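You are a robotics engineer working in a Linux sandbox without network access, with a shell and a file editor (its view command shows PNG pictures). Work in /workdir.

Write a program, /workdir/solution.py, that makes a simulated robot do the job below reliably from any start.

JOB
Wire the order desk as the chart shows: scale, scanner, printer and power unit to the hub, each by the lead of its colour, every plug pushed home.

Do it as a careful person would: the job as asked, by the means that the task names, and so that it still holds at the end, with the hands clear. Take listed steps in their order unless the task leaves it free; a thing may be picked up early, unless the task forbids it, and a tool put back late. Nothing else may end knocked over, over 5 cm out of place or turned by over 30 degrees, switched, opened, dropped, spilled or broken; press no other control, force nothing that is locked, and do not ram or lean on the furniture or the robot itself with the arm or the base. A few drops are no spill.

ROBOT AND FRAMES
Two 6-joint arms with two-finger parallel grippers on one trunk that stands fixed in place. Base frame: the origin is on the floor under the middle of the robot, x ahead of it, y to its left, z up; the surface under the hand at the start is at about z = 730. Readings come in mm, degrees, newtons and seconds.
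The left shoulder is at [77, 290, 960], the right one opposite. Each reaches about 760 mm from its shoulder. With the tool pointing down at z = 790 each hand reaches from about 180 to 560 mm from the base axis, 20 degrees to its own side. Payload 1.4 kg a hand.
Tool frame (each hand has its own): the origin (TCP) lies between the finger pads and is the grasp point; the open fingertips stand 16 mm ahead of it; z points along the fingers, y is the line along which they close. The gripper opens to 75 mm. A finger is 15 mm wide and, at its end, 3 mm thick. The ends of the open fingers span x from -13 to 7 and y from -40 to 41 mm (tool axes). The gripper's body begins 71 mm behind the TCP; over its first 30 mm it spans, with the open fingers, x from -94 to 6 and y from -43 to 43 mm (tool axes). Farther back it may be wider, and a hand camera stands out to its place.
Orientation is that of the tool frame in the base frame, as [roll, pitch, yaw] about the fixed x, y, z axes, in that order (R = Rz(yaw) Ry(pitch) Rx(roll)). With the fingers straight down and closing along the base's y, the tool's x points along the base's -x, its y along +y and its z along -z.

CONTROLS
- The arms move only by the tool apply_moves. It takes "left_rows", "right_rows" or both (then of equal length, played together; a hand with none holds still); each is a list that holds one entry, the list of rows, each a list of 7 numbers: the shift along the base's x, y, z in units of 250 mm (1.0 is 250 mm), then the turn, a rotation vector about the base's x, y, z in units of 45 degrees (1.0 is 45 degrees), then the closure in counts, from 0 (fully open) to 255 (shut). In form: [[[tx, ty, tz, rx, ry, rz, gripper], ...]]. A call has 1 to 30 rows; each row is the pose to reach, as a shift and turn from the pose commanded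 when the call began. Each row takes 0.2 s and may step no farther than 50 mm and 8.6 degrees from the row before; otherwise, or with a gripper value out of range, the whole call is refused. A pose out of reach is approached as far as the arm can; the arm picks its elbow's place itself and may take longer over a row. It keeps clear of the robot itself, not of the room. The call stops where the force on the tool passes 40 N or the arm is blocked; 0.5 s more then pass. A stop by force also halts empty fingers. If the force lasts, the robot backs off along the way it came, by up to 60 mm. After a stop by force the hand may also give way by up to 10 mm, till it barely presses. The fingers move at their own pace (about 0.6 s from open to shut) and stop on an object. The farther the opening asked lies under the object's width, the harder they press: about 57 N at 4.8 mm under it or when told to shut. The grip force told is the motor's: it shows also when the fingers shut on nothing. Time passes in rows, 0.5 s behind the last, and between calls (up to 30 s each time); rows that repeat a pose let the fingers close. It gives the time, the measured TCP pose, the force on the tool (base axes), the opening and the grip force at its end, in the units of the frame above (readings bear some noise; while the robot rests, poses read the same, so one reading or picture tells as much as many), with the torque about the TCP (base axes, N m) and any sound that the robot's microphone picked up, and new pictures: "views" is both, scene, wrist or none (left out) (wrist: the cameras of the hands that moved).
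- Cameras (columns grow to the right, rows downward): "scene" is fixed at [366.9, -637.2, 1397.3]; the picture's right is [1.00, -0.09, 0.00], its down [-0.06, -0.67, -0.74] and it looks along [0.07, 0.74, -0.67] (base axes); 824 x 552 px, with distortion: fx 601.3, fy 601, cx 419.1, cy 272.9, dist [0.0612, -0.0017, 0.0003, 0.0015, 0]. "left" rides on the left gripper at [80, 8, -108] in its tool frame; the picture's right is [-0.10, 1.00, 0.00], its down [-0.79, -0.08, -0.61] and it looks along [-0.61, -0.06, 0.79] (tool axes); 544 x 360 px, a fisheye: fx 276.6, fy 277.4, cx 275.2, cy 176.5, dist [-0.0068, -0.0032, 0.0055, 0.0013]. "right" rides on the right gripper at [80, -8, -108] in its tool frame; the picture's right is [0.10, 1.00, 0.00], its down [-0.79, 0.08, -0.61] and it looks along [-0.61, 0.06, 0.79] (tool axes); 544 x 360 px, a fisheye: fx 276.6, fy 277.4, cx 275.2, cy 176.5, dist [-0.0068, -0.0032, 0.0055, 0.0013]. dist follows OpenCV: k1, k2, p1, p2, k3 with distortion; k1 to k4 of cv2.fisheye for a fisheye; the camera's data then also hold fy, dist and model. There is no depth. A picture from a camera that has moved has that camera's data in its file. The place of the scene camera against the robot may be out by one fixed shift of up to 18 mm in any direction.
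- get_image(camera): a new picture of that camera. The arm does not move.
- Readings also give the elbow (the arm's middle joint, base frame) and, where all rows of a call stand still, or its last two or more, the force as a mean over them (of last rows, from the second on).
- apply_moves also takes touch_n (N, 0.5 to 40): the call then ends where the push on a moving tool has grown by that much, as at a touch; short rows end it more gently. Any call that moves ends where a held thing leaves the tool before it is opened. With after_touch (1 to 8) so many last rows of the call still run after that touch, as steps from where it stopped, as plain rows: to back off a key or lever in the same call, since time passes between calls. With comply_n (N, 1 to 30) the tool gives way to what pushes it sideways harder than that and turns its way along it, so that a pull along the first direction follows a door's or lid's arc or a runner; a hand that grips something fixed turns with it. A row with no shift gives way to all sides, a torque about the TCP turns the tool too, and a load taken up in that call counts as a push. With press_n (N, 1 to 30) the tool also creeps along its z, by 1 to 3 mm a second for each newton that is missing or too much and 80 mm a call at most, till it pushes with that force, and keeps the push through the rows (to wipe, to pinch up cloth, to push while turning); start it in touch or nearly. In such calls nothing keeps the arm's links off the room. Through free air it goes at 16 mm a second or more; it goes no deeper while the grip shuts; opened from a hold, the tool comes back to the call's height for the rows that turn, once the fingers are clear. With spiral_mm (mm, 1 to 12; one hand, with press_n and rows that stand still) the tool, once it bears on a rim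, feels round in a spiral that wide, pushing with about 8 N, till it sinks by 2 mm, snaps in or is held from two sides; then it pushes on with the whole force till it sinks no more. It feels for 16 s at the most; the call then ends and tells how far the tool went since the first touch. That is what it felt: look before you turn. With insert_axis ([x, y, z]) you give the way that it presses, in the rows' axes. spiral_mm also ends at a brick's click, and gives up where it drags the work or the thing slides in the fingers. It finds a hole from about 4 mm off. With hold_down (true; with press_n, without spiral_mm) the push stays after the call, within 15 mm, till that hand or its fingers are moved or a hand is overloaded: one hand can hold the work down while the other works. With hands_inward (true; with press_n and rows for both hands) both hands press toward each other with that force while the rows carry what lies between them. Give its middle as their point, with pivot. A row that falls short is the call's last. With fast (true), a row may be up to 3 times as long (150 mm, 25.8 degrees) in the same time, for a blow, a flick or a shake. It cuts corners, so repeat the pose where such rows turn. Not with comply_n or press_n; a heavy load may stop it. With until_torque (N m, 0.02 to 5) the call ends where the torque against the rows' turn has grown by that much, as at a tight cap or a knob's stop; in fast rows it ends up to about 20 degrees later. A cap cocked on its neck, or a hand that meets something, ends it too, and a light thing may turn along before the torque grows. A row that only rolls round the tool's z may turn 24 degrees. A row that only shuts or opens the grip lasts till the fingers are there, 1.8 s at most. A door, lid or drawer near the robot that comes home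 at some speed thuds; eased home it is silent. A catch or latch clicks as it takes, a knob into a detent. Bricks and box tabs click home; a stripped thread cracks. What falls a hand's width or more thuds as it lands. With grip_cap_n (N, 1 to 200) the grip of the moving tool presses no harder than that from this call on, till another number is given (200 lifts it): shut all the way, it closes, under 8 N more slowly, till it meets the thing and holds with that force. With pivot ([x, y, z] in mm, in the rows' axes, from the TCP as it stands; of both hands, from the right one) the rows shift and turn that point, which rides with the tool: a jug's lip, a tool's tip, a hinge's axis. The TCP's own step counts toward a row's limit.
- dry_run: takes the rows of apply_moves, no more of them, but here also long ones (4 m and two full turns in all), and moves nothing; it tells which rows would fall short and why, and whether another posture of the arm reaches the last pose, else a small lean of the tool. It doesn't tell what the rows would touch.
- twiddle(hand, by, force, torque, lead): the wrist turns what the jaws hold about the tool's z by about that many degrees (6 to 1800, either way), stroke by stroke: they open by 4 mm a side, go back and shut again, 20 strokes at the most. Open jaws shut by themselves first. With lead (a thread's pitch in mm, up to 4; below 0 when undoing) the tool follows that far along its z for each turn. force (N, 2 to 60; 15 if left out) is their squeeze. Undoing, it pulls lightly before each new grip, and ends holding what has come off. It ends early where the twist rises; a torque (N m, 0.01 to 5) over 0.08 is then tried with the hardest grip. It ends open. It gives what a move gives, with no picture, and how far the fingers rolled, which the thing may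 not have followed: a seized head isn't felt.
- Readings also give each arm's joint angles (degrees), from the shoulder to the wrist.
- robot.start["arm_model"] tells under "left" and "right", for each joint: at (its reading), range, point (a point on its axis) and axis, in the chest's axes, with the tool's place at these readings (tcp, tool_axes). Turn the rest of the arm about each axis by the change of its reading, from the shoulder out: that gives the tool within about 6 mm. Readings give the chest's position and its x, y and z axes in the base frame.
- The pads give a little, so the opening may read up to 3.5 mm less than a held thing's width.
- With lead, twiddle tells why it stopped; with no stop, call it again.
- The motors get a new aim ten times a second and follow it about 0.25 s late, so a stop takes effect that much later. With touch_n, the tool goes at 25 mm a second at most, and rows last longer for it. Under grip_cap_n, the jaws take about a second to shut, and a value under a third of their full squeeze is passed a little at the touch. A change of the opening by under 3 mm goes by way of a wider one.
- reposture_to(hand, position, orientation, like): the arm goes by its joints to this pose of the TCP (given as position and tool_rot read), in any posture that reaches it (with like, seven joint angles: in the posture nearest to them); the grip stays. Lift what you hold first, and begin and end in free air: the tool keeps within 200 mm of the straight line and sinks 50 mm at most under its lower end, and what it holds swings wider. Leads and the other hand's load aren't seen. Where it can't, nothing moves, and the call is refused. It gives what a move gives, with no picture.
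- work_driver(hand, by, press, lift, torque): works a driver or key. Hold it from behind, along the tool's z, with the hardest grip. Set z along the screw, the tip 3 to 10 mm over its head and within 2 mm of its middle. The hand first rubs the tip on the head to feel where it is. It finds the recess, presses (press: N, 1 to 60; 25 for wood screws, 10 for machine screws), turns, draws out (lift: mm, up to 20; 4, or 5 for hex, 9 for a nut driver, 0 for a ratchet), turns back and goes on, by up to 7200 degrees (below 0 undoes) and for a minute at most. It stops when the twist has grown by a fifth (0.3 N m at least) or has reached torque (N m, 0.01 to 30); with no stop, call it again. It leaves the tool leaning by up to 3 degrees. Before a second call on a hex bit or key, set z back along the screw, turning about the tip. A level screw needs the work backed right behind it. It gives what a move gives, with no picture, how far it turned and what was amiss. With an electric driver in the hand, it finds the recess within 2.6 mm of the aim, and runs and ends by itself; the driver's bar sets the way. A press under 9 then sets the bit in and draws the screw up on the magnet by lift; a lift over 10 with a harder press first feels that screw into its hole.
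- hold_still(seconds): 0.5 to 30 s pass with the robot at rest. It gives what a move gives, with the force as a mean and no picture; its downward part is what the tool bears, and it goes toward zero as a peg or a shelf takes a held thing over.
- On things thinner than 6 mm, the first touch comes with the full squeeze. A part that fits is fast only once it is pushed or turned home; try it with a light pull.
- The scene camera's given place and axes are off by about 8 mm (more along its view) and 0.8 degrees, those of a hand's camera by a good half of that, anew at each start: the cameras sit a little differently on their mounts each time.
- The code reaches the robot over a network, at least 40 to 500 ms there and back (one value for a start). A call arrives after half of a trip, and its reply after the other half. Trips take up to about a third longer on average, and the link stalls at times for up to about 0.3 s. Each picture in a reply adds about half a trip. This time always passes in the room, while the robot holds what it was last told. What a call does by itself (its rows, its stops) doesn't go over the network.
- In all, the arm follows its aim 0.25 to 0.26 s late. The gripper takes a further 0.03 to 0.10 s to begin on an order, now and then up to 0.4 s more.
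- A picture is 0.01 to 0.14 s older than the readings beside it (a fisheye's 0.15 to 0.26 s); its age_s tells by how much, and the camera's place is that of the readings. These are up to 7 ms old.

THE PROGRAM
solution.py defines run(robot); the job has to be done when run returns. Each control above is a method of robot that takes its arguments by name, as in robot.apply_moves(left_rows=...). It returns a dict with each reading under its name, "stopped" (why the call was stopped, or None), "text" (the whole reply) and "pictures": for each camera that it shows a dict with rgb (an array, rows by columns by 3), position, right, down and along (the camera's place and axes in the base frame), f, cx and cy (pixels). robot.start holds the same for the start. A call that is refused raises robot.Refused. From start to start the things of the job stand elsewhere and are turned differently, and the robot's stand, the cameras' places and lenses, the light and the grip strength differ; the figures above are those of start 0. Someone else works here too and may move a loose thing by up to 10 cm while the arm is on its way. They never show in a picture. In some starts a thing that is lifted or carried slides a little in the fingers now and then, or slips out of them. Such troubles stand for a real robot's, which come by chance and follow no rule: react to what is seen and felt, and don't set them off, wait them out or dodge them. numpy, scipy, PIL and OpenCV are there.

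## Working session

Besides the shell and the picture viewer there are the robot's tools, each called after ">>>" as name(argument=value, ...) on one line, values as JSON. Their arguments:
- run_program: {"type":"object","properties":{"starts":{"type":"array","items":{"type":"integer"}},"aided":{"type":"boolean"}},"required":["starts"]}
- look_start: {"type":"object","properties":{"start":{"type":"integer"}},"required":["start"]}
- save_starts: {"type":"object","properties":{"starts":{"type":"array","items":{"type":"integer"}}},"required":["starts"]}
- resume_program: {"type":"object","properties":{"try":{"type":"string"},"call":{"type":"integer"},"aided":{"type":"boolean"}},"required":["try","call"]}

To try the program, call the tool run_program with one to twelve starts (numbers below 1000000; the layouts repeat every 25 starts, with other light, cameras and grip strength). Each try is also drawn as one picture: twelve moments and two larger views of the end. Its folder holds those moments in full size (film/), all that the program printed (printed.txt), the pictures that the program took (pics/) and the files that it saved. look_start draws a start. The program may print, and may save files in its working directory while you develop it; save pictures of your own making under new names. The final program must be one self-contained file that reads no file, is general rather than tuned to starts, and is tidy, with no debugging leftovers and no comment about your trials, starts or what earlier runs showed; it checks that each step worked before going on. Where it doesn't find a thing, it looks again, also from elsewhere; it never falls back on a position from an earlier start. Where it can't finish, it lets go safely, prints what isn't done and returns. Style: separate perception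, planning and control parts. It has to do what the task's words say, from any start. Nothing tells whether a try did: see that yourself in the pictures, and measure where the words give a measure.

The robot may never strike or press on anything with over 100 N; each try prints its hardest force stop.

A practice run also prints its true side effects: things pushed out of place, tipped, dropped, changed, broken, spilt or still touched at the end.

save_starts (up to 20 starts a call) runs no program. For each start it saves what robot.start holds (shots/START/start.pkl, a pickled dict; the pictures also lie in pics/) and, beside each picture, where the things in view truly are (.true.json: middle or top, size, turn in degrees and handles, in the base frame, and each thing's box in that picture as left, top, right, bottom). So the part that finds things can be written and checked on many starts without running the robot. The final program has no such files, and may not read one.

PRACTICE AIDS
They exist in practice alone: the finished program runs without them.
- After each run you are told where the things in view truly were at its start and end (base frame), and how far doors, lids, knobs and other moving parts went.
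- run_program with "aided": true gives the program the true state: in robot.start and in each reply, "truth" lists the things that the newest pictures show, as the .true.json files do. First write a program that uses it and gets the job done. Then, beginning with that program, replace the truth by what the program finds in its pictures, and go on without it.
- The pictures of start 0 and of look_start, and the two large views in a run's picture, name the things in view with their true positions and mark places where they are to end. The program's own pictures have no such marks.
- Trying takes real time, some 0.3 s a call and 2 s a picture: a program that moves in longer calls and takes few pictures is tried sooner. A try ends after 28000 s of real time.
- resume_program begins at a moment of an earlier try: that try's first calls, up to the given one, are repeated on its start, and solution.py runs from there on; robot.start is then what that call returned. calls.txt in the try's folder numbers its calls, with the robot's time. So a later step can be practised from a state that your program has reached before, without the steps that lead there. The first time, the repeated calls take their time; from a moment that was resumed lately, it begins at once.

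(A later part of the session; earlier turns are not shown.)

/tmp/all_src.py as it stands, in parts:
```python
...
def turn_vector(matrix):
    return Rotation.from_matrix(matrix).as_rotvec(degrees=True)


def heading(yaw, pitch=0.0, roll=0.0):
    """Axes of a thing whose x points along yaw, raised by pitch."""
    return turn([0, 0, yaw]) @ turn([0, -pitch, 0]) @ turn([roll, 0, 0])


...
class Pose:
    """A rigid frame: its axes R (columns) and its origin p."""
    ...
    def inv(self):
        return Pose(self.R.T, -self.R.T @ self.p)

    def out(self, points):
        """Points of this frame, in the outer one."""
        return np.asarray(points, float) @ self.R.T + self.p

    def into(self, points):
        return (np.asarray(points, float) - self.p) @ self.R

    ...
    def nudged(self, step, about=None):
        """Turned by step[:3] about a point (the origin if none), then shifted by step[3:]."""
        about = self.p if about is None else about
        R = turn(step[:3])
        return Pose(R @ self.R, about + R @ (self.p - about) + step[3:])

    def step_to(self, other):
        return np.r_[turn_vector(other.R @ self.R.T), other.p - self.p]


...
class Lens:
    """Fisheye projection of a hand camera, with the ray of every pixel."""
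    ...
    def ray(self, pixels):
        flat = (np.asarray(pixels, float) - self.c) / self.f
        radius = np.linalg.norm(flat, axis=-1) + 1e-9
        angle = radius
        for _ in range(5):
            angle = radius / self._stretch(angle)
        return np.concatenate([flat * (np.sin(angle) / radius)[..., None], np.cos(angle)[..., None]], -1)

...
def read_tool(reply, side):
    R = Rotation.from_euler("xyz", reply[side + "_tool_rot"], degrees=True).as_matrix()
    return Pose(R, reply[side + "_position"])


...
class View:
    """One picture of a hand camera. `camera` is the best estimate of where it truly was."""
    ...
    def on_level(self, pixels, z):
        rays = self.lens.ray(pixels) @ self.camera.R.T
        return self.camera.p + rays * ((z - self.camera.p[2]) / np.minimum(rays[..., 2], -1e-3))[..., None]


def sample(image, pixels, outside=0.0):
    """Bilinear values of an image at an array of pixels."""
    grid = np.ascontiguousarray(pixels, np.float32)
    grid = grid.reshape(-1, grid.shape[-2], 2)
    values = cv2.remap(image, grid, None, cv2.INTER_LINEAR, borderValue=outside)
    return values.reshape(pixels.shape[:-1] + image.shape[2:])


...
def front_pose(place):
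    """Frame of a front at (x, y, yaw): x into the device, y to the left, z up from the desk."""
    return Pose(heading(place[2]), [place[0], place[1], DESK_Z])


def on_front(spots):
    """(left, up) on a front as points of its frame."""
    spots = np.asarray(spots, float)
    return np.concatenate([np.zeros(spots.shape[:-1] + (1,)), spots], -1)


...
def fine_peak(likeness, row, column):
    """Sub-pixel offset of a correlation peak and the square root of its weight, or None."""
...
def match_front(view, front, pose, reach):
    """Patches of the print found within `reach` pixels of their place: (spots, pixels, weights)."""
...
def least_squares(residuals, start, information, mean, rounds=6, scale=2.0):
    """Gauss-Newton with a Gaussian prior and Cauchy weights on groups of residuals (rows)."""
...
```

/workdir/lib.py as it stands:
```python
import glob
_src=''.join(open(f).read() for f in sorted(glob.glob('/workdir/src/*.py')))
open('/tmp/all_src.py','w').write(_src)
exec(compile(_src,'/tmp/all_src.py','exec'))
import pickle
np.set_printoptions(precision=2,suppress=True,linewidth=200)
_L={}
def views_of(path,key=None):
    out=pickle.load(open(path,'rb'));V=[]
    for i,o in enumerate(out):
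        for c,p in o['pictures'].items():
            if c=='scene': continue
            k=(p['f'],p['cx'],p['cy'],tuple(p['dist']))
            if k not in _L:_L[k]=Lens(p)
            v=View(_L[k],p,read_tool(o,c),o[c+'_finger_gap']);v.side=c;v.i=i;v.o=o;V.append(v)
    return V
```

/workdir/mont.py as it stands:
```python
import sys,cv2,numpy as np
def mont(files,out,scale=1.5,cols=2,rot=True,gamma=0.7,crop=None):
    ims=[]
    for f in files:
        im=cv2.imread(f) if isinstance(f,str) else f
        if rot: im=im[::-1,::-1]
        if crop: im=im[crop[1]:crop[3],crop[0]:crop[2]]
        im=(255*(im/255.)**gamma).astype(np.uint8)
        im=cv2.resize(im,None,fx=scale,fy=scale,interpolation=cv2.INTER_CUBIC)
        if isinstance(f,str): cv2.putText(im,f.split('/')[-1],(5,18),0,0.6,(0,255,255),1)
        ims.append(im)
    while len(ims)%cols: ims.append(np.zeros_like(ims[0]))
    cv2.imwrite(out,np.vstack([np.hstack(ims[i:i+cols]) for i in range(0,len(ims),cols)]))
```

```bash
cd /workdir; cat > src/b_models.py <<'EOF'


# ======================================================================================
# Models of the things
# ======================================================================================

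DESK_Z = 730.0
SOCKET_HEIGHT = 40.0
STRIP_HEIGHT = 22.0
PRINT_GRAIN = 0.25

import pickle as _p, os as _o
_T = _p.load(open(_o.environ.get('TPL', '/workdir/T.pkl'), 'rb'))


class Front:
    """A device's front: its print, its sockets by colour, and the patches of print that are matched."""

    def __init__(self, name, left, right, sockets, rows, pale=False, loose=False):
        self.name, self.left, self.right, self.top = name, left, right, 68.0
        self.sockets, self.pale, self.loose = sockets, pale, loose
        self.ink = _T[name]
        self.outline = np.array([(u, v) for u in np.linspace(left, right, 5) for v in (2, self.top)])
        patches = []
        for middle in sockets.values():
            patches += [(middle + side, STRIP_HEIGHT, 7, 6.5) for side in (-14, 14)]
            patches += [(middle + side, 58.5, 7, 6.5) for side in (-13, -4.5, 4.5, 13)]
            patches += [(middle, SOCKET_HEIGHT, 10, 8)]
        for first, last, height in rows:
            patches += [(u, height, 7, 6.5) for u in np.linspace(first, last, int(abs(last - first) / 9) + 2)]
        self.patches = np.array(patches, float)


FRONTS = {front.name: front for front in (
    Front("hub", 96, -96, {"red": 69.0, "yellow": 23.0, "blue": -23.0, "white": -69.0}, [(45, -45, 10)]),
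    Front("scanner", 31, -31, {"red": 0.0}, [(22, -22, 10)]),
    Front("power", 26, -26, {"white": 0.0}, [(7, -7, 10)]),
    Front("printer", 24, -96, {"blue": 0.0}, [(-11, -82, 9)], pale=True, loose=True),
    Front("scale", 148, -24, {"yellow": 0.0}, [(104, 21, 9), (138, 71, 29), (138, 71, 52)], pale=True, loose=True),
)}

# A finger's corners in the tool frame, y counted outward from its pad.
FINGER = np.array([(6, 0, 16), (6, 2.4, 16), (-4.5, 0, 16), (-4.5, 2.4, 16), (6, 7.5, -10), (6, 0, -10),
                   (6, 24.5, -49), (6, 25.5, -68), (6, 0, -68), (-45, 0, -40), (-45, 20, -60), (-18, 0, -3)], float)
FINGER_PIECES = ((0, 1, 2, 3, 4, 5, 11), (4, 5, 6, 7, 8, 9, 10, 11))
EOF
cat > src/e_hand.py <<'EOF'


# ======================================================================================
# Perception: the hand in its own camera
# ======================================================================================

def fill_hull(canvas, pixels, value=1):
    hull = cv2.convexHull(np.round(pixels * 16).astype(np.int32))
    cv2.fillConvexPoly(canvas, hull, value, cv2.LINE_8, 4)


def finger_points(gap, sign):
    return FINGER * [1, sign, 1] + [0, sign * gap / 2, 0]


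def draw_fingers(lens, mount, gap, zoom=1):
    """The fingers' silhouette for a camera that sits at `mount` in the tool frame."""
    canvas = np.zeros((lens.height * zoom, lens.width * zoom), np.uint8)
    for sign in (-1, 1):
        pixels = (lens.pixel(mount.into(finger_points(gap, sign))) + 0.5) * zoom - 0.5
        for piece in FINGER_PIECES:
            fill_hull(canvas, pixels[list(piece)])
    return canvas


def hidden_by_hand(lens, mount, gap):
    canvas = draw_fingers(lens, mount, gap)
    reach = max(gap / 2 + 26, 45)
    body = np.array([(6, y, z) for y in np.linspace(-reach, reach, 7) for z in (-62, -100)], float)
    fill_hull(canvas, lens.pixel(mount.into(body)))
    return (cv2.dilate(canvas, np.ones((3, 3), np.uint8)) > 0) | ~lens.usable


def fit_mount(views, nominal):
    """Where the camera truly sits on the hand, from pictures of the fingertips against the desk."""
    mount = nominal
    for reach in (26, 4, 3):
        tips, pixels = [], []
        for view in views:
            drawn = cv2.resize(draw_fingers(view.lens, mount, view.gap, 4).astype(np.float32),
                               (view.lens.width, view.lens.height), interpolation=cv2.INTER_AREA)
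            drawn = cv2.GaussianBlur(1 - drawn, (0, 0), 0.8)
            light = view.bright
            for sign in (-1, 1):
                tip = np.array([6, sign * (view.gap / 2 + 1.2), 12])
                pixel = view.lens.pixel(mount.into(tip))
                x, y = np.round(pixel).astype(int)
                window = light[y - 14 - reach:y + 15 + reach, x - 12 - reach:x + 13 + reach]
                likeness = cv2.matchTemplate(window, drawn[y - 14:y + 15, x - 12:x + 13], cv2.TM_CCOEFF_NORMED)
                row, column = np.unravel_index(np.argmax(likeness), likeness.shape)
                peak = fine_peak(likeness, row, column) if likeness.max() > 0.75 else None
                if peak is not None:
                    tips.append(tip)
                    pixels.append(pixel + peak[0] + [column - reach, row - reach])
        if len({np.sign(tip[1]) for tip in tips}) < 2:
            return None
        tips, pixels, lens = np.array(tips), np.array(pixels), views[0].lens
        step, _ = least_squares(lambda x: (lens.pixel(nominal.nudged(x).into(tips)) - pixels) / 0.3,
                                nominal.step_to(mount), np.diag(1 / np.repeat([0.3, 4.0], 3) ** 2), np.zeros(6),
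                                rounds=12, scale=10.0 if reach > 6 else 2.0)
        mount = nominal.nudged(step)
    return mount
EOF
cp T0.pkl T.pkl
python3 - <<'EOF'
from lib import *
from mont import *
V=views_of('runs/004_start0/out.pkl')
for side in('left','right'):
    M=np.array([Pose().step_to(v.tool.inv@v.read)[3:] for v in V if v.side==side]);print(M.mean(0),M.std(0))
    M=np.array([V[0].read.step_to(V[0].tool@(v.tool.inv@v.read))[:3] for v in V if v.side==side]);print(M.mean(0),M.std(0))
V={v.i:v for v in V}
ims=[]
for idx in ([62,63,64,65,66],[28,29,30,31,32]):
    nom=V[idx[0]].tool.inv@V[idx[0]].read
    for i in idx:
        m=fit_mount([V[i]],nom);print(i,V[i].gap,None if m is None else (m.p,nom.step_to(m)))
    m=fit_mount([V[idx[0]]],nom)
    for i in (idx[0],idx[3]):
        v=V[i];h=hidden_by_hand(v.lens,m,v.gap);im=v.rgb[...,::-1].astype(np.uint8).copy()
        e=h^(cv2.erode(h.astype(np.uint8),np.ones((2,2)))>0);im[e]=(0,255,0);ims.append(im)
mont(ims,'v/a.png',scale=1.6)
EOF
```

```text
[  79.26    7.33 -107.37] [0.16 0.2  0.28]
[ 6.52 -0.9  -9.08] [0.02 0.03 0.04]
[  80.16   -8.17 -107.39] [0.18 0.14 0.21]
[ 0.   -0.05 -0.02] [0.03 0.03 0.03]
62 75.1 (array([  78.72,    2.17, -104.03]), array([ 0.33,  0.02, -0.39, -0.38, -5.04,  3.88]))
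63 57.0 (array([  78.58,    2.19, -103.67]), array([ 0.26,  0.02, -0.29, -0.52, -5.03,  4.25]))
64 40.0 (array([  78.56,    2.27, -103.58]), array([ 0.2 ,  0.02, -0.2 , -0.54, -4.95,  4.33]))
65 28.1 (array([  78.58,    2.3 , -103.54]), array([ 0.12,  0.03, -0.07, -0.52, -4.92,  4.38]))
66 18.9 (array([  77.95,    2.25, -102.56]), array([ 0.1 ,  0.02, -0.04, -1.15, -4.96,  5.36]))
28 75.1 None
29 57.0 (array([  77.26,   -6.98, -102.33]), array([ 0.03,  0.01, -0.06, -2.66,  1.08,  5.1 ]))
30 40.0 (array([  77.15,   -6.99, -102.04]), array([ 0.05,  0.01, -0.08, -2.77,  1.07,  5.4 ]))
31 28.1 (array([  77.26,   -6.98, -102.19]), array([-0.01,  0.01,  0.  , -2.66,  1.07,  5.24]))
32 18.9 (array([  76.69,   -6.97, -101.3 ]), array([ 0.04,  0.01, -0.07, -3.24,  1.08,  6.13]))Traceback (most recent call last):
  File "<stdin>", line 15, in <module>
  File "/tmp/all_src.py", line 350, in hidden_by_hand
    canvas = draw_fingers(lens, mount, gap)
  File "/tmp/all_src.py", line 343, in draw_fingers
    pixels = (lens.pixel(mount.into(finger_points(gap, sign))) + 0.5) * zoom - 0.5
                         ^^^^^^^^^^
AttributeError: 'NoneType' object has no attribute 'into'
```

View /workdir/v/a.png

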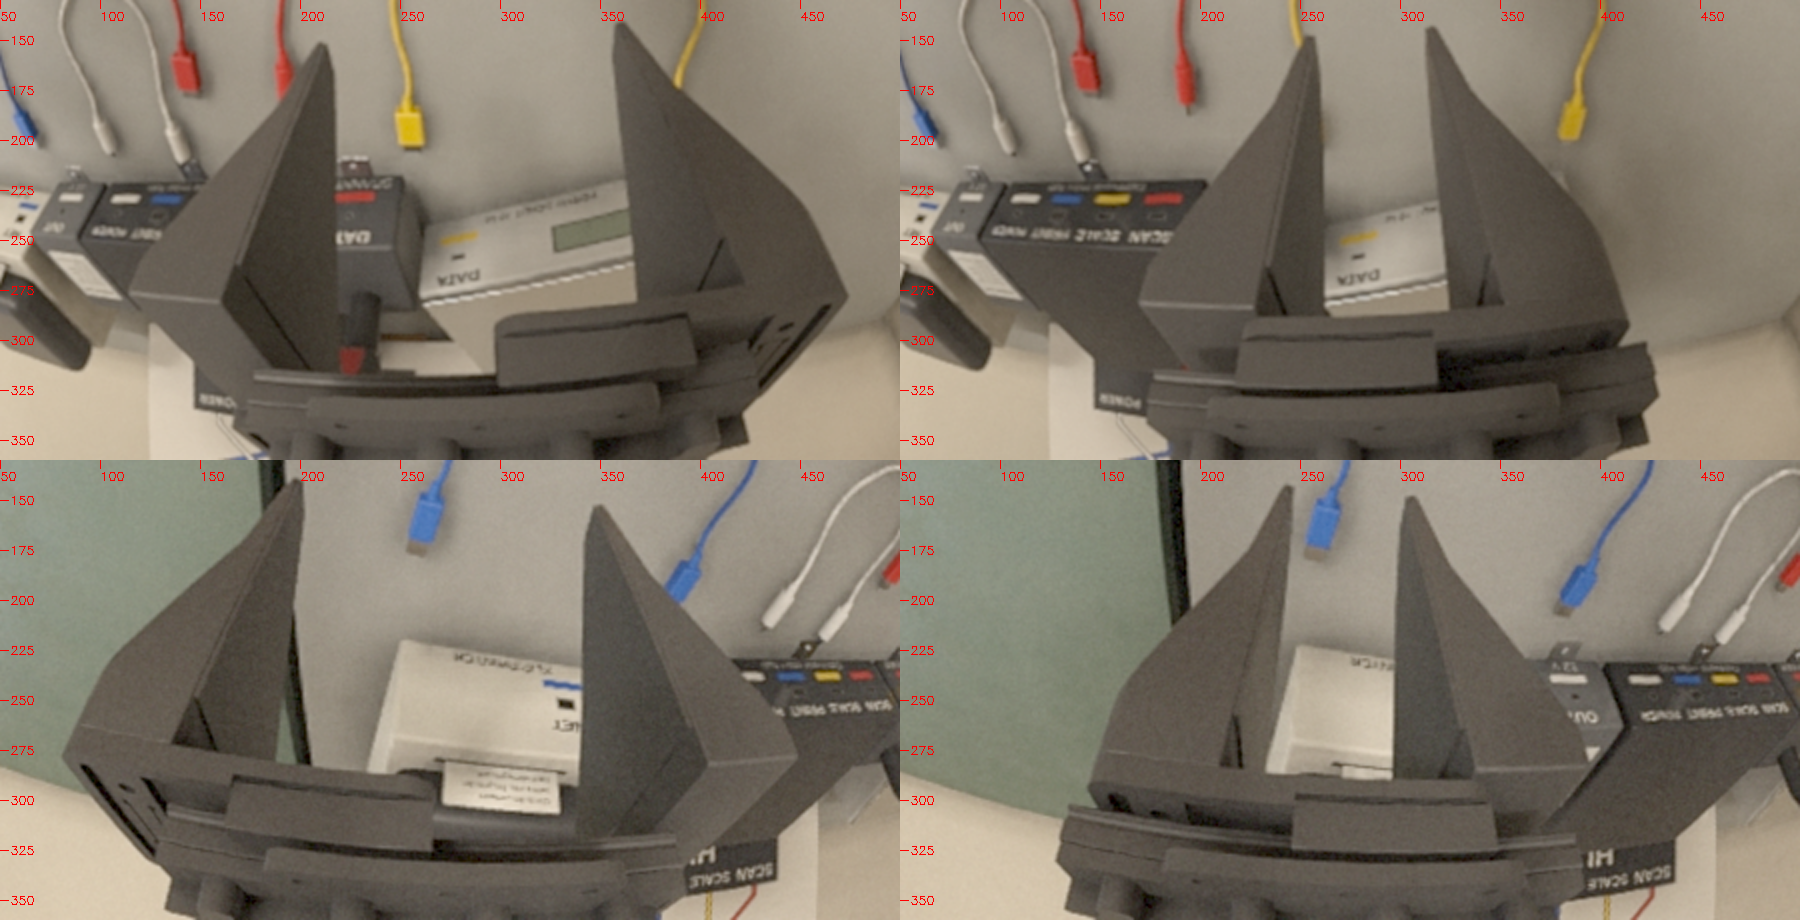

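```bash
cd /workdir; python3 - <<'EOF'
from lib import *
from mont import *
E=[];ims=[]
for s in range(25):
    st=pickle.load(open(f'shots/{s}/start.pkl','rb'))
    for c in('left','right'):
        p=st['pictures'][c]
        if s==0: L=Lens(p)
        v=View(L,p,read_tool(st,c),st[c+'_finger_gap']);nom=v.tool.inv@v.read
        m=fit_mount([v],nom)
        if m is not None:
            E.append(nom.step_to(m))
            if len(ims)<4:
                h=hidden_by_hand(v.lens,m,v.gap);im=v.rgb[...,::-1].astype(np.uint8).copy()
                e=h^(cv2.erode(h.astype(np.uint8),np.ones((2,2)))>0);im[e]=(0,255,0);ims.append(im)
        else: print(s,c,'fail')
E=np.array(E);print(len(E),E.mean(0),E.std(0),np.median(E,0));print(E[:,3:].T.round(1))
mont(ims,'v/a.png',scale=1.5)
EOF
```

```text
1 left fail
1 right fail
2 right fail
6 right fail
11 right fail
13 right fail
23 left fail
43 [-0.01 -0.    0.01 -0.33  0.77  0.35] [0.14 0.04 0.22 3.77 3.03 4.  ] [-0.01 -0.   -0.   -0.93  1.1   1.17]
[[-0.2 -2.1 -2.4 -3.5  5.8  2.8 -0.3 -3.2 -6.2 -2.7  2.   0.4 -2.5  4.3  1.2 -1.9 -6.1 -6.4 -1.7  0.1  0.4  1.4  8.  -7.4  0.8 -1.2 -3.9 -3.4  5.   0.4 -1.5  5.6 -1.4  0.6  6.8 -3.4 -3.6  5.9  5.7
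  -1.1 -5.4 -0.9  0.8]
 [-5.   1.4  2.4  1.5  0.4  4.  -5.7 -4.5  0.7 -0.4  0.2 -1.1  1.1  1.5 -1.8 -0.   0.3 -3.8  6.7  2.2  3.3  0.4  0.2  5.   1.5  1.8  0.9 -1.4  1.9  8.  -0.1 -3.2  2.5 -4.3  1.5  1.1 -0.9 -3.1  2.4
   3.4  1.2  3.3  7.2]
 [ 3.3  3.9  5.2  2.8  1.4 -2.2 -0.1  9.1  2.7 -1.8  1.6  3.3  1.2  1.5  2.7 -3.5  0.9  4.3 -1.7 -6.3  2.6  5.5 -2.6  4.3  2.5  3.9  1.3 -5.4 -9.5 -5.2 -0.9 -2.1 -0.6 -2.  -8.8  6.4  0.6 -2.5 -4.
   4.9  3.4 -2.9 -2.1]]
```

View /workdir/v/a.png

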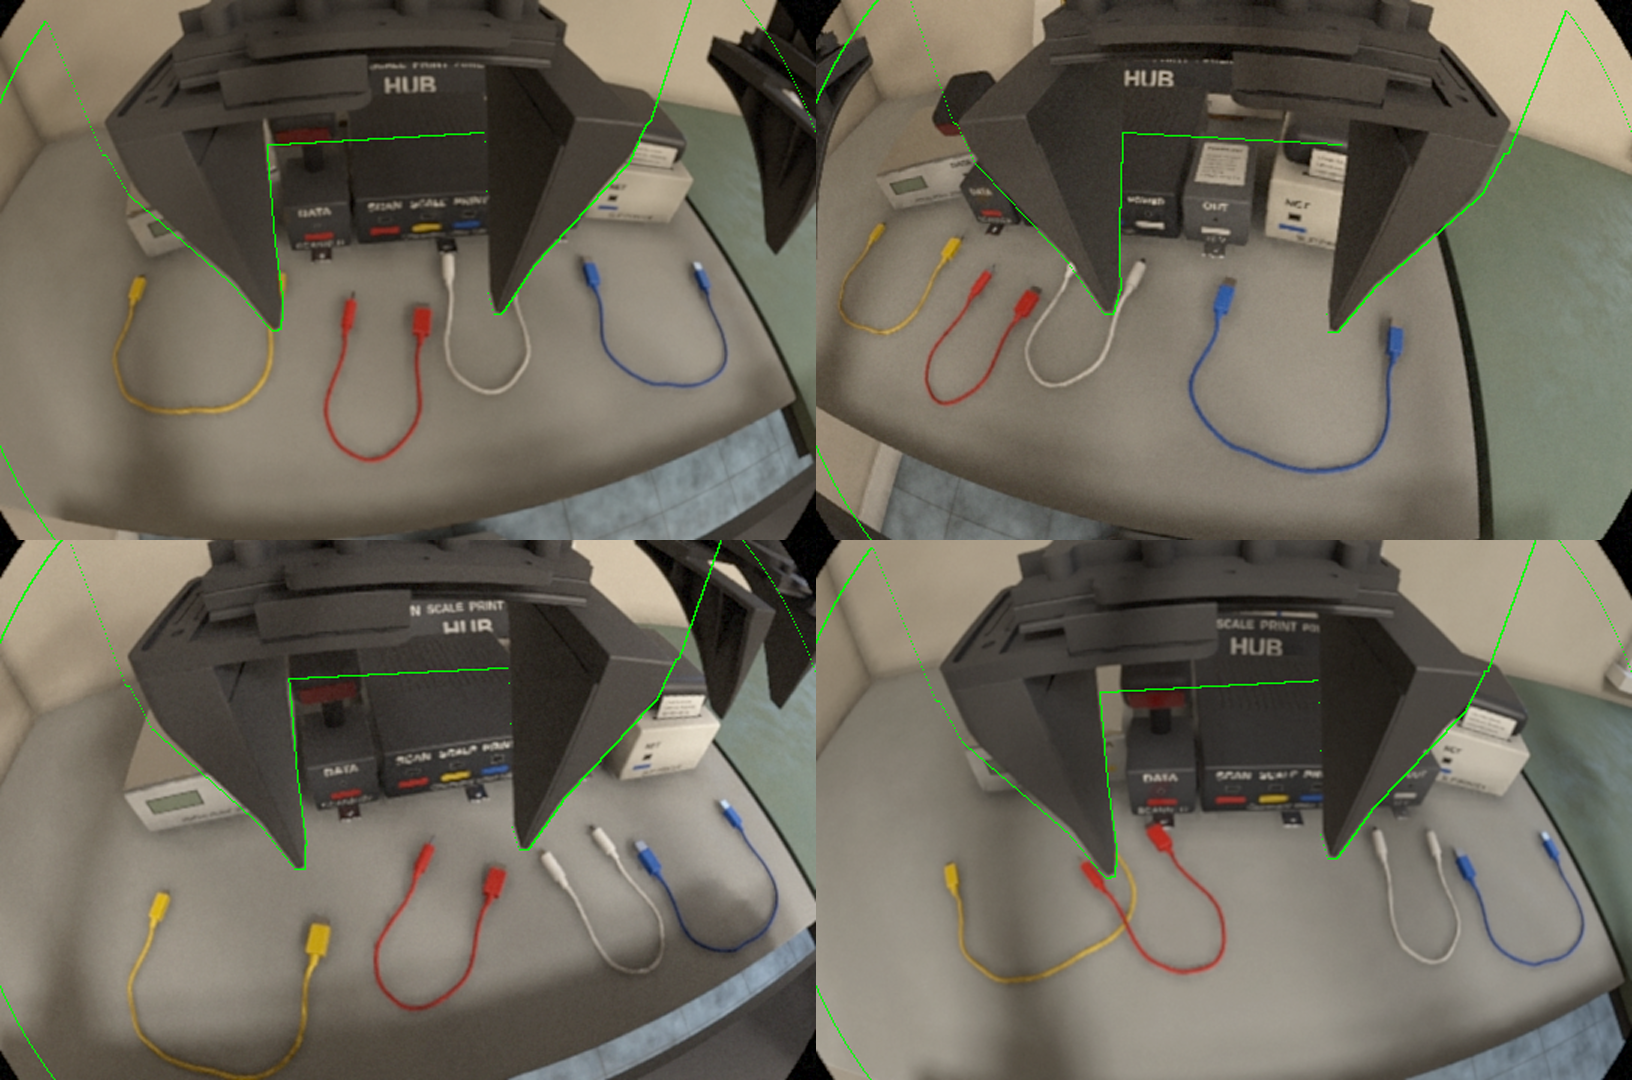

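```bash
cd /workdir; python3 - <<'EOF'
s=open('src/e_hand.py').read()
s=s.replace("""    reach = max(gap / 2 + 26, 45)
    body = np.array([(6, y, z) for y in np.linspace(-reach, reach, 7) for z in (-62, -100)], float)
""","""    reach = max(gap / 2 + 24, 44)
    body = np.array([(x, y, z) for y in np.linspace(-reach, reach, 7) for x, z in ((6, -67), (-30, -130))], float)
""")
open('src/e_hand.py','w').write(s)
EOF
cat > src/f_desk.py <<'EOF'


# ======================================================================================
# Perception: the map of the desk
# ======================================================================================

def tints(view):
    """For each colour of lead, a picture of how strongly a pixel shows it (about 0 to 1)."""
    if not hasattr(view, "tints"):
        rays = view.lens.rays[::6, ::6] @ view.camera.R.T
        reach = (DESK_Z - view.camera.p[2]) / np.minimum(rays[..., 2], -1e-3)
        ground = view.camera.p + rays * reach[..., None]
        on_desk = ((ground[..., 0] > 230) & (ground[..., 0] < 480) & (np.abs(ground[..., 1]) < 380)
                   & ~view.hidden[::6, ::6])
        coarse = view.rgb[::6, ::6]
        grey = np.median(coarse[on_desk if on_desk.sum() > 100 else view.lens.usable[::6, ::6]], axis=0)
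        r, g, b = np.moveaxis(view.rgb / grey, -1, 0)
        floor = np.maximum(np.maximum(r, g), b) + 0.15
        view.balanced = view.rgb / grey
        view.tints = {"red": (r - np.maximum(g, b) - np.abs(g - b)) / floor,
                      "yellow": (np.minimum(r, g) - b - 0.5 * np.abs(r - g)) / floor,
                      "blue": (b - r - 0.5 * np.maximum(g - b, 0)) / floor,
                      "white": np.minimum(np.minimum(r, g), b) - 1.0}
    return view.tints


def strip_blobs(view, colour):
    """Pixels of the flat blobs of a colour that may be a socket's strip."""
    mask = ((tints(view)[colour] > (-0.15 if colour == "white" else 0.25)) & ~view.hidden).astype(np.uint8)
    _, _, stats, centres = cv2.connectedComponentsWithStats(mask)
    return [centre for (_, _, w, h, area), centre in zip(stats[1:], centres[1:])
            if 20 < area < 1500 and 9 < w < 90 and w > 1.2 * h and area > 0.3 * w * h]


def guess_front(view, front):
    """Likely places of a front, best first, from the strips of its colours and the print round them."""
    seen = view.dark if front.pale else view.bright
    seen = cv2.GaussianBlur(seen, (0, 0), 0.7)
    ink = np.minimum(seen - cv2.blur(cv2.erode(seen, np.ones((15, 15))), (15, 15)), 50) * ~view.hidden
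    grain, slack = 1.25, 3
    wanted = cv2.resize(front.ink, None, fx=PRINT_GRAIN / grain, fy=PRINT_GRAIN / grain, interpolation=cv2.INTER_AREA)
    wanted = cv2.GaussianBlur(wanted, (0, 0), 0.8)
    lefts = front.left - grain * (np.arange(-slack, wanted.shape[1] + slack) + 0.5)
    ups = front.top - grain * (np.arange(-slack, wanted.shape[0] + slack) + 0.5)
    spots = on_front(np.stack(np.meshgrid(lefts, ups), -1))
    guesses = []
    for colour, left in list(front.sockets.items())[:3]:
        for pixel in strip_blobs(view, colour):
            best = (0.0, None)
            for lift in (np.arange(-4, 5, 2) if view.located else np.arange(-24, 25, 3)):
                strip = view.on_level(pixel, DESK_Z + STRIP_HEIGHT + lift)
                if not (350 < strip[0] < 720 and abs(strip[1]) < 520):
                    continue
                for yaw in (np.arange(-36, 37, 4) if front.loose else np.arange(-9, 10, 3)):
                    R = heading(yaw)
                    pose = Pose(R, strip - R @ [0, left, STRIP_HEIGHT])
                    likeness = cv2.matchTemplate(sample(ink, view.pixel(pose.out(spots))), wanted, cv2.TM_CCOEFF_NORMED)
                    if likeness.max() > best[0]:
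                        best = (likeness.max(), np.array([pose.p[0], pose.p[1], yaw]))
            if best[0] > 0.4:
                guesses.append(best)
    return [place for _, place in sorted(guesses, key=lambda guess: -guess[0])]


class Desk:
    """The fronts' places (x, y, yaw) with their joint covariance, refined by every picture."""

    def __init__(self):
        self.names = []
        self.places = np.zeros((0, 3))
        self.covariance = np.zeros((0, 0))

    def copy(self):
        other = Desk()
        other.names, other.places, other.covariance = list(self.names), self.places.copy(), self.covariance.copy()
        return other

    def pose(self, name):
        return front_pose(self.places[self.names.index(name)])

    def socket(self, name, colour):
        """Frame of a socket's mouth, x pointing into it."""
        return self.pose(name) @ Pose(None, [0, FRONTS[name].sockets[colour], SOCKET_HEIGHT])

    def add(self, name, place):
        self.names.append(name)
        self.places = np.vstack([self.places, place])
        self.covariance = np.pad(self.covariance, (0, 3))
        self.loosen(name, 15.0, 5.0)

    def forget(self, name):
        index = self.names.index(name)
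        keep = np.arange(len(self.covariance)) // 3 != index
        self.covariance = self.covariance[np.ix_(keep, keep)]
        self.places = np.delete(self.places, index, 0)
        del self.names[index]

    def loosen(self, name, shift, swing):
        index = 3 * self.names.index(name) + np.arange(3)
        self.covariance[index, index] += np.array([shift, shift, swing]) ** 2

    def locate(self, view, doubt):
        """Moves view.camera to where the print says it was; `doubt` is its (degrees, mm) beforehand."""
        if not self.names:
            return False
        guess, pivot = view.camera, view.tool.p
        size = 6 + self.places.size
        information = np.zeros((size, size))
        information[:6, :6] = np.diag(1 / np.repeat(doubt, 3) ** 2)
        information[6:, 6:] = np.linalg.inv(self.covariance + np.diag(np.tile([0.05, 0.05, 0.02], len(self.names)) ** 2))
        mean = np.r_[np.zeros(6), self.places.ravel()]
        x, covariance, matches = mean, None, {}

        def misses(x, name):
            spots, pixels, weights = matches[name]
            index = 6 + 3 * self.names.index(name)
            points = guess.nudged(x[:6], pivot).into(front_pose(x[index:index + 3]).out(on_front(spots)))
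            return np.einsum("nij,nj->ni", weights, view.lens.pixel(points) - pixels)

        for reach in (26 if doubt[0] > 1.0 else 12, 8, 3, 2):
            view.camera = guess.nudged(x[:6], pivot)
            matches = {name: match_front(view, FRONTS[name], front_pose(place), reach)
                       for name, place in zip(self.names, x[6:].reshape(-1, 3))}
            matches = {name: match for name, match in matches.items() if match is not None}
            if sum(len(match[0]) for match in matches.values()) < 5:
                view.camera = guess
                return False
            for scale in ((30.0, 8.0, 3.0) if reach > 6 else (2.0,)):
                x, covariance = least_squares(lambda x: np.vstack([misses(x, name) for name in matches]),
                                              x, information, mean, 3, scale)
        good = {name: int((np.linalg.norm(misses(x, name), axis=1) < 3).sum()) for name in matches}
        if sum(good.values()) < 7:
            view.camera = guess
            return False
        view.camera, view.spread, view.located = guess.nudged(x[:6], pivot), covariance[:6, :6], True
        view.matches, view.good = matches, good
        self.places, self.covariance = x[6:].reshape(-1, 3), covariance[6:, 6:]
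        return True

    def discover(self, view, doubt):
        """Adds the fronts that a picture shows and the map lacks."""
        for name, front in FRONTS.items():
            if name in self.names:
                continue
            for place in guess_front(view, front)[:2]:
                if any(self._overlaps(front, place, other) for other in self.names):
                    continue
                trial, before = self.copy(), dict(vars(view))
                trial.add(name, place)
                if trial.locate(view, (1.1, 3.0) if view.located else doubt) \
                        and view.good.get(name, 0) >= min(0.65 * len(front.patches), 14):
                    vars(self).update(vars(trial))
                    break
                vars(view).update(before)

    def _overlaps(self, front, place, other):
        middle = front_pose(place).out([0, (front.left + front.right) / 2, 0])
        left = self.pose(other).into(middle)[1]
        return FRONTS[other].right - 15 < left < FRONTS[other].left + 15
EOF
cat > build_t.py <<'EOF'
from lib import *
import time,sys
def dataset(path):
    V=views_of(path);M={}
    for side in('left','right'):
        vs=[v for v in V if v.side==side];nom=vs[0].tool.inv@vs[0].read
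        ms=[fit_mount([v],nom) for v in vs if v.gap>50];st=np.median([nom.step_to(m) for m in ms if m is not None],0);M[side]=nom.nudged(st)
    for v in V:
        v.mount=M[v.side];v.camera=v.tool@v.mount;v.prior=v.camera;v.hidden=hidden_by_hand(v.lens,v.mount,v.gap)
    return V
PATHS=['runs/004_start0/out.pkl','runs/005_start2/out.pkl','runs/005_start7/out.pkl','runs/005_start15/out.pkl']
if __name__=='__main__':
  for path in PATHS:
    V=dataset(path);D=Desk();t=time.time()
    for v in V:
        D.locate(v,(2.5,3.));D.discover(v,(2.5,3.))
    print(path,time.time()-t,dict(zip(D.names,D.places.round(1).tolist())))
    print([sum(v.good.values()) if v.located else 0 for v in V])
    pickle.dump((D.names,D.places),open(path+'.places','wb'))
EOF
python3 build_t.py
```

```text
runs/004_start0/out.pkl 26.42405652999878 {'power': [539.4, -91.6, 0.2], 'hub': [538.2, 51.3, 0.2], 'printer': [557.2, -176.4, -5.4], 'scanner': [537.0, 193.6, 0.0]}
[9, 8, 9, 9, 23, 30, 44, 35, 41, 40, 43, 47, 61, 63, 30, 31, 45, 42, 48, 59, 50, 42, 44, 42, 0, 12, 14, 19, 23, 23, 23, 24, 54, 52, 49, 49, 54, 40, 43, 38, 43, 25, 26, 48, 48, 45, 38, 22, 31, 14, 23, 30, 24, 0, 13, 18, 19, 21, 23, 24, 24, 26, 42, 37, 35, 40, 41, 58, 53, 30, 33]
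runs/005_start2/out.pkl 18.768467664718628 {'scanner': [486.2, 40.4, 0.5], 'hub': [488.2, -101.6, 0.5], 'power': [490.6, -244.7, 0.8], 'printer': [462.3, -320.3, 1.0]}
[9, 44, 35, 27, 37, 50, 58, 65, 66, 60, 55, 66, 54, 63, 57, 50, 23, 26, 29, 28, 27, 44, 47, 40, 49, 52, 48, 46, 52, 54]
runs/005_start7/out.pkl 17.66614055633545 {'scanner': [486.3, 91.8, 0.7], 'hub': [488.7, -50.2, 0.6], 'printer': [487.5, -267.6, -0.1], 'power': [491.3, -193.1, 1.1]}
[9, 24, 47, 33, 47, 60, 59, 55, 63, 63, 54, 63, 51, 55, 56, 49, 34, 9, 11, 12, 12, 33, 44, 45, 43, 44, 50, 47, 52, 57]
runs/005_start15/out.pkl 18.708861112594604 {'hub': [540.3, 0.3, 0.7], 'printer': [540.8, -214.2, -1.4], 'power': [543.0, -142.8, 0.6], 'scanner': [538.0, 142.1, 0.6]}
[0, 14, 45, 35, 46, 60, 56, 63, 67, 66, 56, 63, 59, 60, 58, 49, 36, 18, 20, 22, 25, 40, 48, 52, 54, 57, 57, 55, 58, 60]
```

```bash
cd /workdir; cat > build_t2.py <<'EOF'
from build_t import *
SC={0:(660,344,14),1:(591,190,1),2:(563,253,12),3:(607,272,0)}
sets=[]
for k,path in enumerate(PATHS):
    V=[v for v in dataset(path) if v.tool.p[2]<870 and v.gap>50];D=Desk()
    for n,p in zip(*pickle.load(open(path+'.places','rb'))): D.add(n,p)
    D.covariance*=0.01
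    for v in V: D.locate(v,(2.5,3.))
    V=[v for v in V if v.located]
    # scale: triangulate its strip
    A=np.zeros((3,3));B=np.zeros(3);g=front_pose(SC[k]).out([-88,-58,22]);n=0
    for v in V:
        if sum(v.good.values())<25: continue
        for u in strip_blobs(v,'yellow'):
            if np.linalg.norm(v.pixel(g)-u)<20 and not v.hidden[int(u[1])-5:int(u[1])+5,int(u[0])-22:int(u[0])+22].any():
                d=v.camera.R@v.lens.ray(u);Q=np.eye(3)-np.outer(d,d);A+=Q;B+=Q@v.camera.p;n+=1
    X=np.linalg.solve(A,B);print(k,n,X,front_pose(SC[k]).into(X))
    D.add('scale',[X[0],X[1],SC[k][2]+0.5]);sets.append((V,D))
for V,D in sets:
    for v in V: v.lens_=None;v.__dict__.pop('tints',None);v.__dict__.pop('balanced',None);v.o=None
pickle.dump([([(v.i,v.side,v.camera.R,v.camera.p,sum(v.good.values())) for v in V],D.names,D.places) for V,D in sets],open('sets.pkl','wb'))
EOF
python3 build_t2.py
cat > build_t3.py <<'EOF'
from build_t import *
from scipy.sparse import lil_matrix
import lib
sets=[]
for path,(vs,names,places) in zip(PATHS,pickle.load(open('sets.pkl','rb'))):
    V={(v.i,v.side):v for v in dataset(path)};W=[]
    for i,side,R,p,n in vs:
        v=V[(i,side)];v.camera=Pose(R,p);v.n=n;v.o=None;W.append(v)
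    sets.append((W,dict(zip(names,places))))
def average(name,only=None):
    f=FRONTS[name];H,Wd=f.ink.shape
    U,Vv=np.meshgrid(f.left-(np.arange(Wd)+.5)/4,f.top-(np.arange(H)+.5)/4);S=on_front(np.stack([U,Vv],-1))
    st=[];ws=[]
    for k,(V,P) in enumerate(sets):
        if only is not None and k not in only: continue
        pose=front_pose(P[name])
        for v in V:
            if v.n<15: continue
            X=pose.out(S);u=v.pixel(X).astype(np.float32);d=X-v.camera.p;r=np.linalg.norm(d,axis=-1);c=(d@pose.R[:,0])/r
            w=np.maximum(c*170/r,0)**6*(sample(cv2.dilate(v.hidden.astype(np.float32),np.ones((5,5))),u,1.)<.01)*(r<290)*(c>.6)
            if w.max()<.01: continue
            g=cv2.remap(v.dark if f.pale else v.bright,u[...,0],u[...,1],cv2.INTER_CUBIC)
            if f.pale: lin=-((255-g).clip(0)/255)**2.2
            else: lin=(g.clip(0)/255)**2.2
            ok=w>0
            if f.pale: lin=lin/abs(np.median(lin[ok]))
            else: lin=lin/np.median(v.bright[:100].ravel()/255)**2.2
            st.append(lin.astype(np.float32));ws.append(w.astype(np.float32))
    st=np.array(st);ws=np.array(ws)
    m=(st*ws).sum(0)/(ws.sum(0)+1e-9)
    for it in range(2):
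        e=np.array([cv2.GaussianBlur((s-m)*(w>0),(0,0),14)/(cv2.GaussianBlur((w>0).astype(np.float32),(0,0),14)+1e-6) for s,w in zip(st,ws)])
        m=((st-e)*ws).sum(0)/(ws.sum(0)+1e-9)
    return m.astype(np.float32),len(st)
def ink_of(name,m):
    f=FRONTS[name];g=-(-m).clip(1e-4)**(1/2.2) if f.pale else m.clip(1e-4)**(1/2.2)
    k=(45,45) if name!='scale' else (120,45)
    bg=cv2.GaussianBlur(cv2.morphologyEx(cv2.GaussianBlur(g,(0,0),1.5),cv2.MORPH_OPEN,np.ones(k,np.uint8)),(0,0),6)
    g=g-bg;return (g/np.percentile(g,99)).clip(0,1.2).astype(np.float32)
def adjust():
    obs=[]
    for k,(V,P) in enumerate(sets):
        for j,v in enumerate(V):
            v.n=0
            for n in P:
                m=match_front(v,FRONTS[n],front_pose(P[n]),4)
                if m is not None and np.linalg.norm(v.camera.p[:2]-P[n][:2])<420:
                    ids=[int(np.argmin(np.linalg.norm(FRONTS[n].patches[:,:2]-s,axis=1))) for s in m[0]];obs.append((k,j,n,np.array(ids),m));v.n+=len(ids)
    ic={};n0=0
    for k,(V,P) in enumerate(sets):
        for j in range(len(V)): ic[k,j]=n0;n0+=6
        for n in P: ic[k,n]=n0;n0+=3
    for n,f in FRONTS.items(): ic[n]=n0;n0+=2*len(f.patches)
    x=np.zeros(n0);info=np.zeros(n0);mean=np.zeros(n0)
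    for k,(V,P) in enumerate(sets):
        for j,v in enumerate(V):
            a=ic[k,j];D=v.camera.R@v.prior.R.T;x[a:a+3]=turn_vector(D);x[a+3:a+6]=v.camera.p-v.tool.p-D@(v.prior.p-v.tool.p);info[a:a+6]=1/np.array([2.5,2.5,2.5,3,3,3])**2
        for n in P: a=ic[k,n];x[a:a+3]=mean[a:a+3]=P[n];info[a:a+3]=1e-4
    for n,f in FRONTS.items():
        a=ic[n];info[a:a+2*len(f.patches)]=1/1.5**2
    for it in range(4):
        H=np.diag(info);g=info*(mean-x);R=[]
        for k,j,n,ids,(spots,pix,Wt) in obs:
            v=sets[k][0][j];idx=np.r_[ic[k,j]+np.arange(6),ic[k,n]+np.arange(3)];pi=ic[n]+2*ids[:,None]+np.arange(2)
            def res(y,d): return np.einsum('nij,nj->ni',Wt,v.lens.pixel(v.prior.nudged(y[:6],v.tool.p).into(front_pose(y[6:]).out(on_front(spots+d))))-pix)
            r=res(x[idx],x[pi]);w=1/np.sqrt(1+(r**2).sum(1,keepdims=True)/4);R.append(np.linalg.norm(r,axis=1))
            J=np.zeros((len(ids),2,9+2*len(ids)))
            for c,e in enumerate(np.eye(9)): J[:,:,c]=(res(x[idx]+.01*e,x[pi])-r)*w/.01
            for c,e in enumerate(np.eye(2)): J[np.arange(len(ids)),:,9+2*np.arange(len(ids))+c]=(res(x[idx],x[pi]+.01*e)-r)*w/.01
            J=J.reshape(-1,J.shape[2]);al=np.r_[idx,pi.ravel()];H[np.ix_(al,al)]+=J.T@J;g[al]-=J.T@(r*w).ravel()
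        # gauge: sockets at their height and middle
        for n,f in FRONTS.items():
            ids=[i for i,p in enumerate(f.patches) if p[1]==SOCKET_HEIGHT]
            for c in (0,1):
                if c==1 and n!='hub': continue
                al=ic[n]+2*np.array(ids)+c;H[np.ix_(al,al)]+=100;g[al]-=100*x[al].sum()
        x+=np.linalg.solve(H,g)
    R=np.concatenate(R);print('obs',len(R),'res',np.percentile(R,[50,90]),{n:np.round(x[ic[n]:ic[n]+2*len(f.patches)].std(),2) for n,f in FRONTS.items()})
    for k,(V,P) in enumerate(sets):
        for j,v in enumerate(V): v.err=x[ic[k,j]:ic[k,j]+6];v.camera=v.prior.nudged(v.err,v.tool.p)
        for n in P: P[n]=x[ic[k,n]:ic[k,n]+3].copy()
if __name__=='__main__':
  for it in range(5):
    A={n:average(n)[0] for n in FRONTS}
    for n in FRONTS: FRONTS[n].ink=ink_of(n,A[n])
    adjust()
  A={n:average(n)[0] for n in FRONTS};T={n:ink_of(n,A[n]) for n in FRONTS}
  pickle.dump(T,open('T.pkl','wb'));pickle.dump(A,open('A.pkl','wb'))
  pickle.dump([([(v.i,v.side,v.camera.R,v.camera.p,v.n) for v in V],list(P),np.array(list(P.values()))) for V,P in sets],open('sets.pkl','wb'))
  for k,(V,P) in enumerate(sets):
    h=front_pose(P['hub']);print(P['hub'],{n:np.r_[h.into(front_pose(P[n]).p)[:2],P[n][2]-P['hub'][2]].round(2).tolist() for n in('scanner','power')},P['scale'],P['printer'])
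    for side in('left','right'):
        E=np.array([v.err for v in V if v.side==side and v.n>15]);print('  ',side,E.mean(0),E.std(0))
  cv2.imwrite('v/b.png',(200*np.vstack([cv2.copyMakeBorder(t,0,4,0,768-t.shape[1],0) for t in T.values()])).astype(np.uint8))
EOF
time python3 build_t3.py
```

```text
0 5 [574.66 261.   756.32] [-102.88  -59.88   26.32]
1 16 [504.1  124.5  751.73] [-88.03 -63.98  21.73]
2 16 [491.67 173.37 751.6 ] [-86.33 -63.06  21.6 ]
3 17 [520.47 209.81 751.85] [-86.53 -62.19  21.85]
obs 6938 res [0.52 1.38] {'hub': np.float64(0.37), 'scanner': np.float64(0.2), 'power': np.float64(0.43), 'printer': np.float64(1.12), 'scale': np.float64(1.09)}
obs 7158 res [0.45 1.1 ] {'hub': np.float64(0.11), 'scanner': np.float64(0.16), 'power': np.float64(0.15), 'printer': np.float64(0.26), 'scale': np.float64(0.38)}
obs 7670 res [0.45 1.11] {'hub': np.float64(0.05), 'scanner': np.float64(0.08), 'power': np.float64(0.06), 'printer': np.float64(0.09), 'scale': np.float64(0.27)}
obs 7765 res [0.45 1.05] {'hub': np.float64(0.04), 'scanner': np.float64(0.05), 'power': np.float64(0.04), 'printer': np.float64(0.06), 'scale': np.float64(0.18)}
obs 7780 res [0.45 1.06] {'hub': np.float64(0.04), 'scanner': np.float64(0.05), 'power': np.float64(0.04), 'printer': np.float64(0.06), 'scale': np.float64(0.18)}
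[534.78  49.55  -0.05] {'scanner': [0.05, 141.41, -0.07], 'power': [0.08, -140.49, -0.14]} [587.22 259.93  13.98] [ 550.04 -172.13   -6.78]
   left [ 0.13  0.52 -3.18 -0.82  3.46 -0.7 ] [0.39 0.41 0.17 0.86 3.16 1.45]
   right [-1.72  1.51  1.12  0.66 -2.8  -4.29] [0.5  0.33 0.15 1.07 3.12 1.18]
[ 484.03 -104.39    0.21] {'scanner': [0.01, 141.45, 0.06], 'power': [0.12, -140.52, -0.09]} [500.04 121.21   1.09] [ 455.81 -318.13   -0.44]
   left [ 5.09  1.39 -4.04 -0.19  1.34 -0.85] [0.6  0.68 0.31 2.29 2.6  1.24]
   right [-3.18 -0.92  0.11  0.21 -1.44  3.86] [0.18 0.82 0.31 0.77 0.95 1.14]
[484.12 -52.83   0.05] {'scanner': [0.09, 141.39, 0.16], 'power': [0.04, -140.54, 0.01]} [487.75 169.79  12.26] [ 478.5  -265.52   -1.76]
   left [-0.91  1.05  1.32  1.25  0.99 -3.39] [0.59 0.2  0.2  0.99 3.2  1.72]
   right [ 1.61  0.55  1.86 -1.35 -1.06  0.92] [0.33 0.79 0.28 0.99 2.36 1.82]
[535.29  -3.02  -0.17] {'scanner': [-0.01, 141.41, 0.05], 'power': [0.12, -140.48, -0.27]} [517.53 206.68  -0.39] [ 530.42 -212.15   -3.29]
   left [-1.2   0.4   1.02  0.69 -0.05 -0.83] [0.3  0.23 0.2  0.69 2.29 1.37]
   right [-0.66 -1.31  1.49 -0.75  0.05  3.77] [0.17 0.33 0.14 0.76 1.22 1.4 ]
real	1m40.815s
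user	1m46.896s
sys	0m4.123s
```

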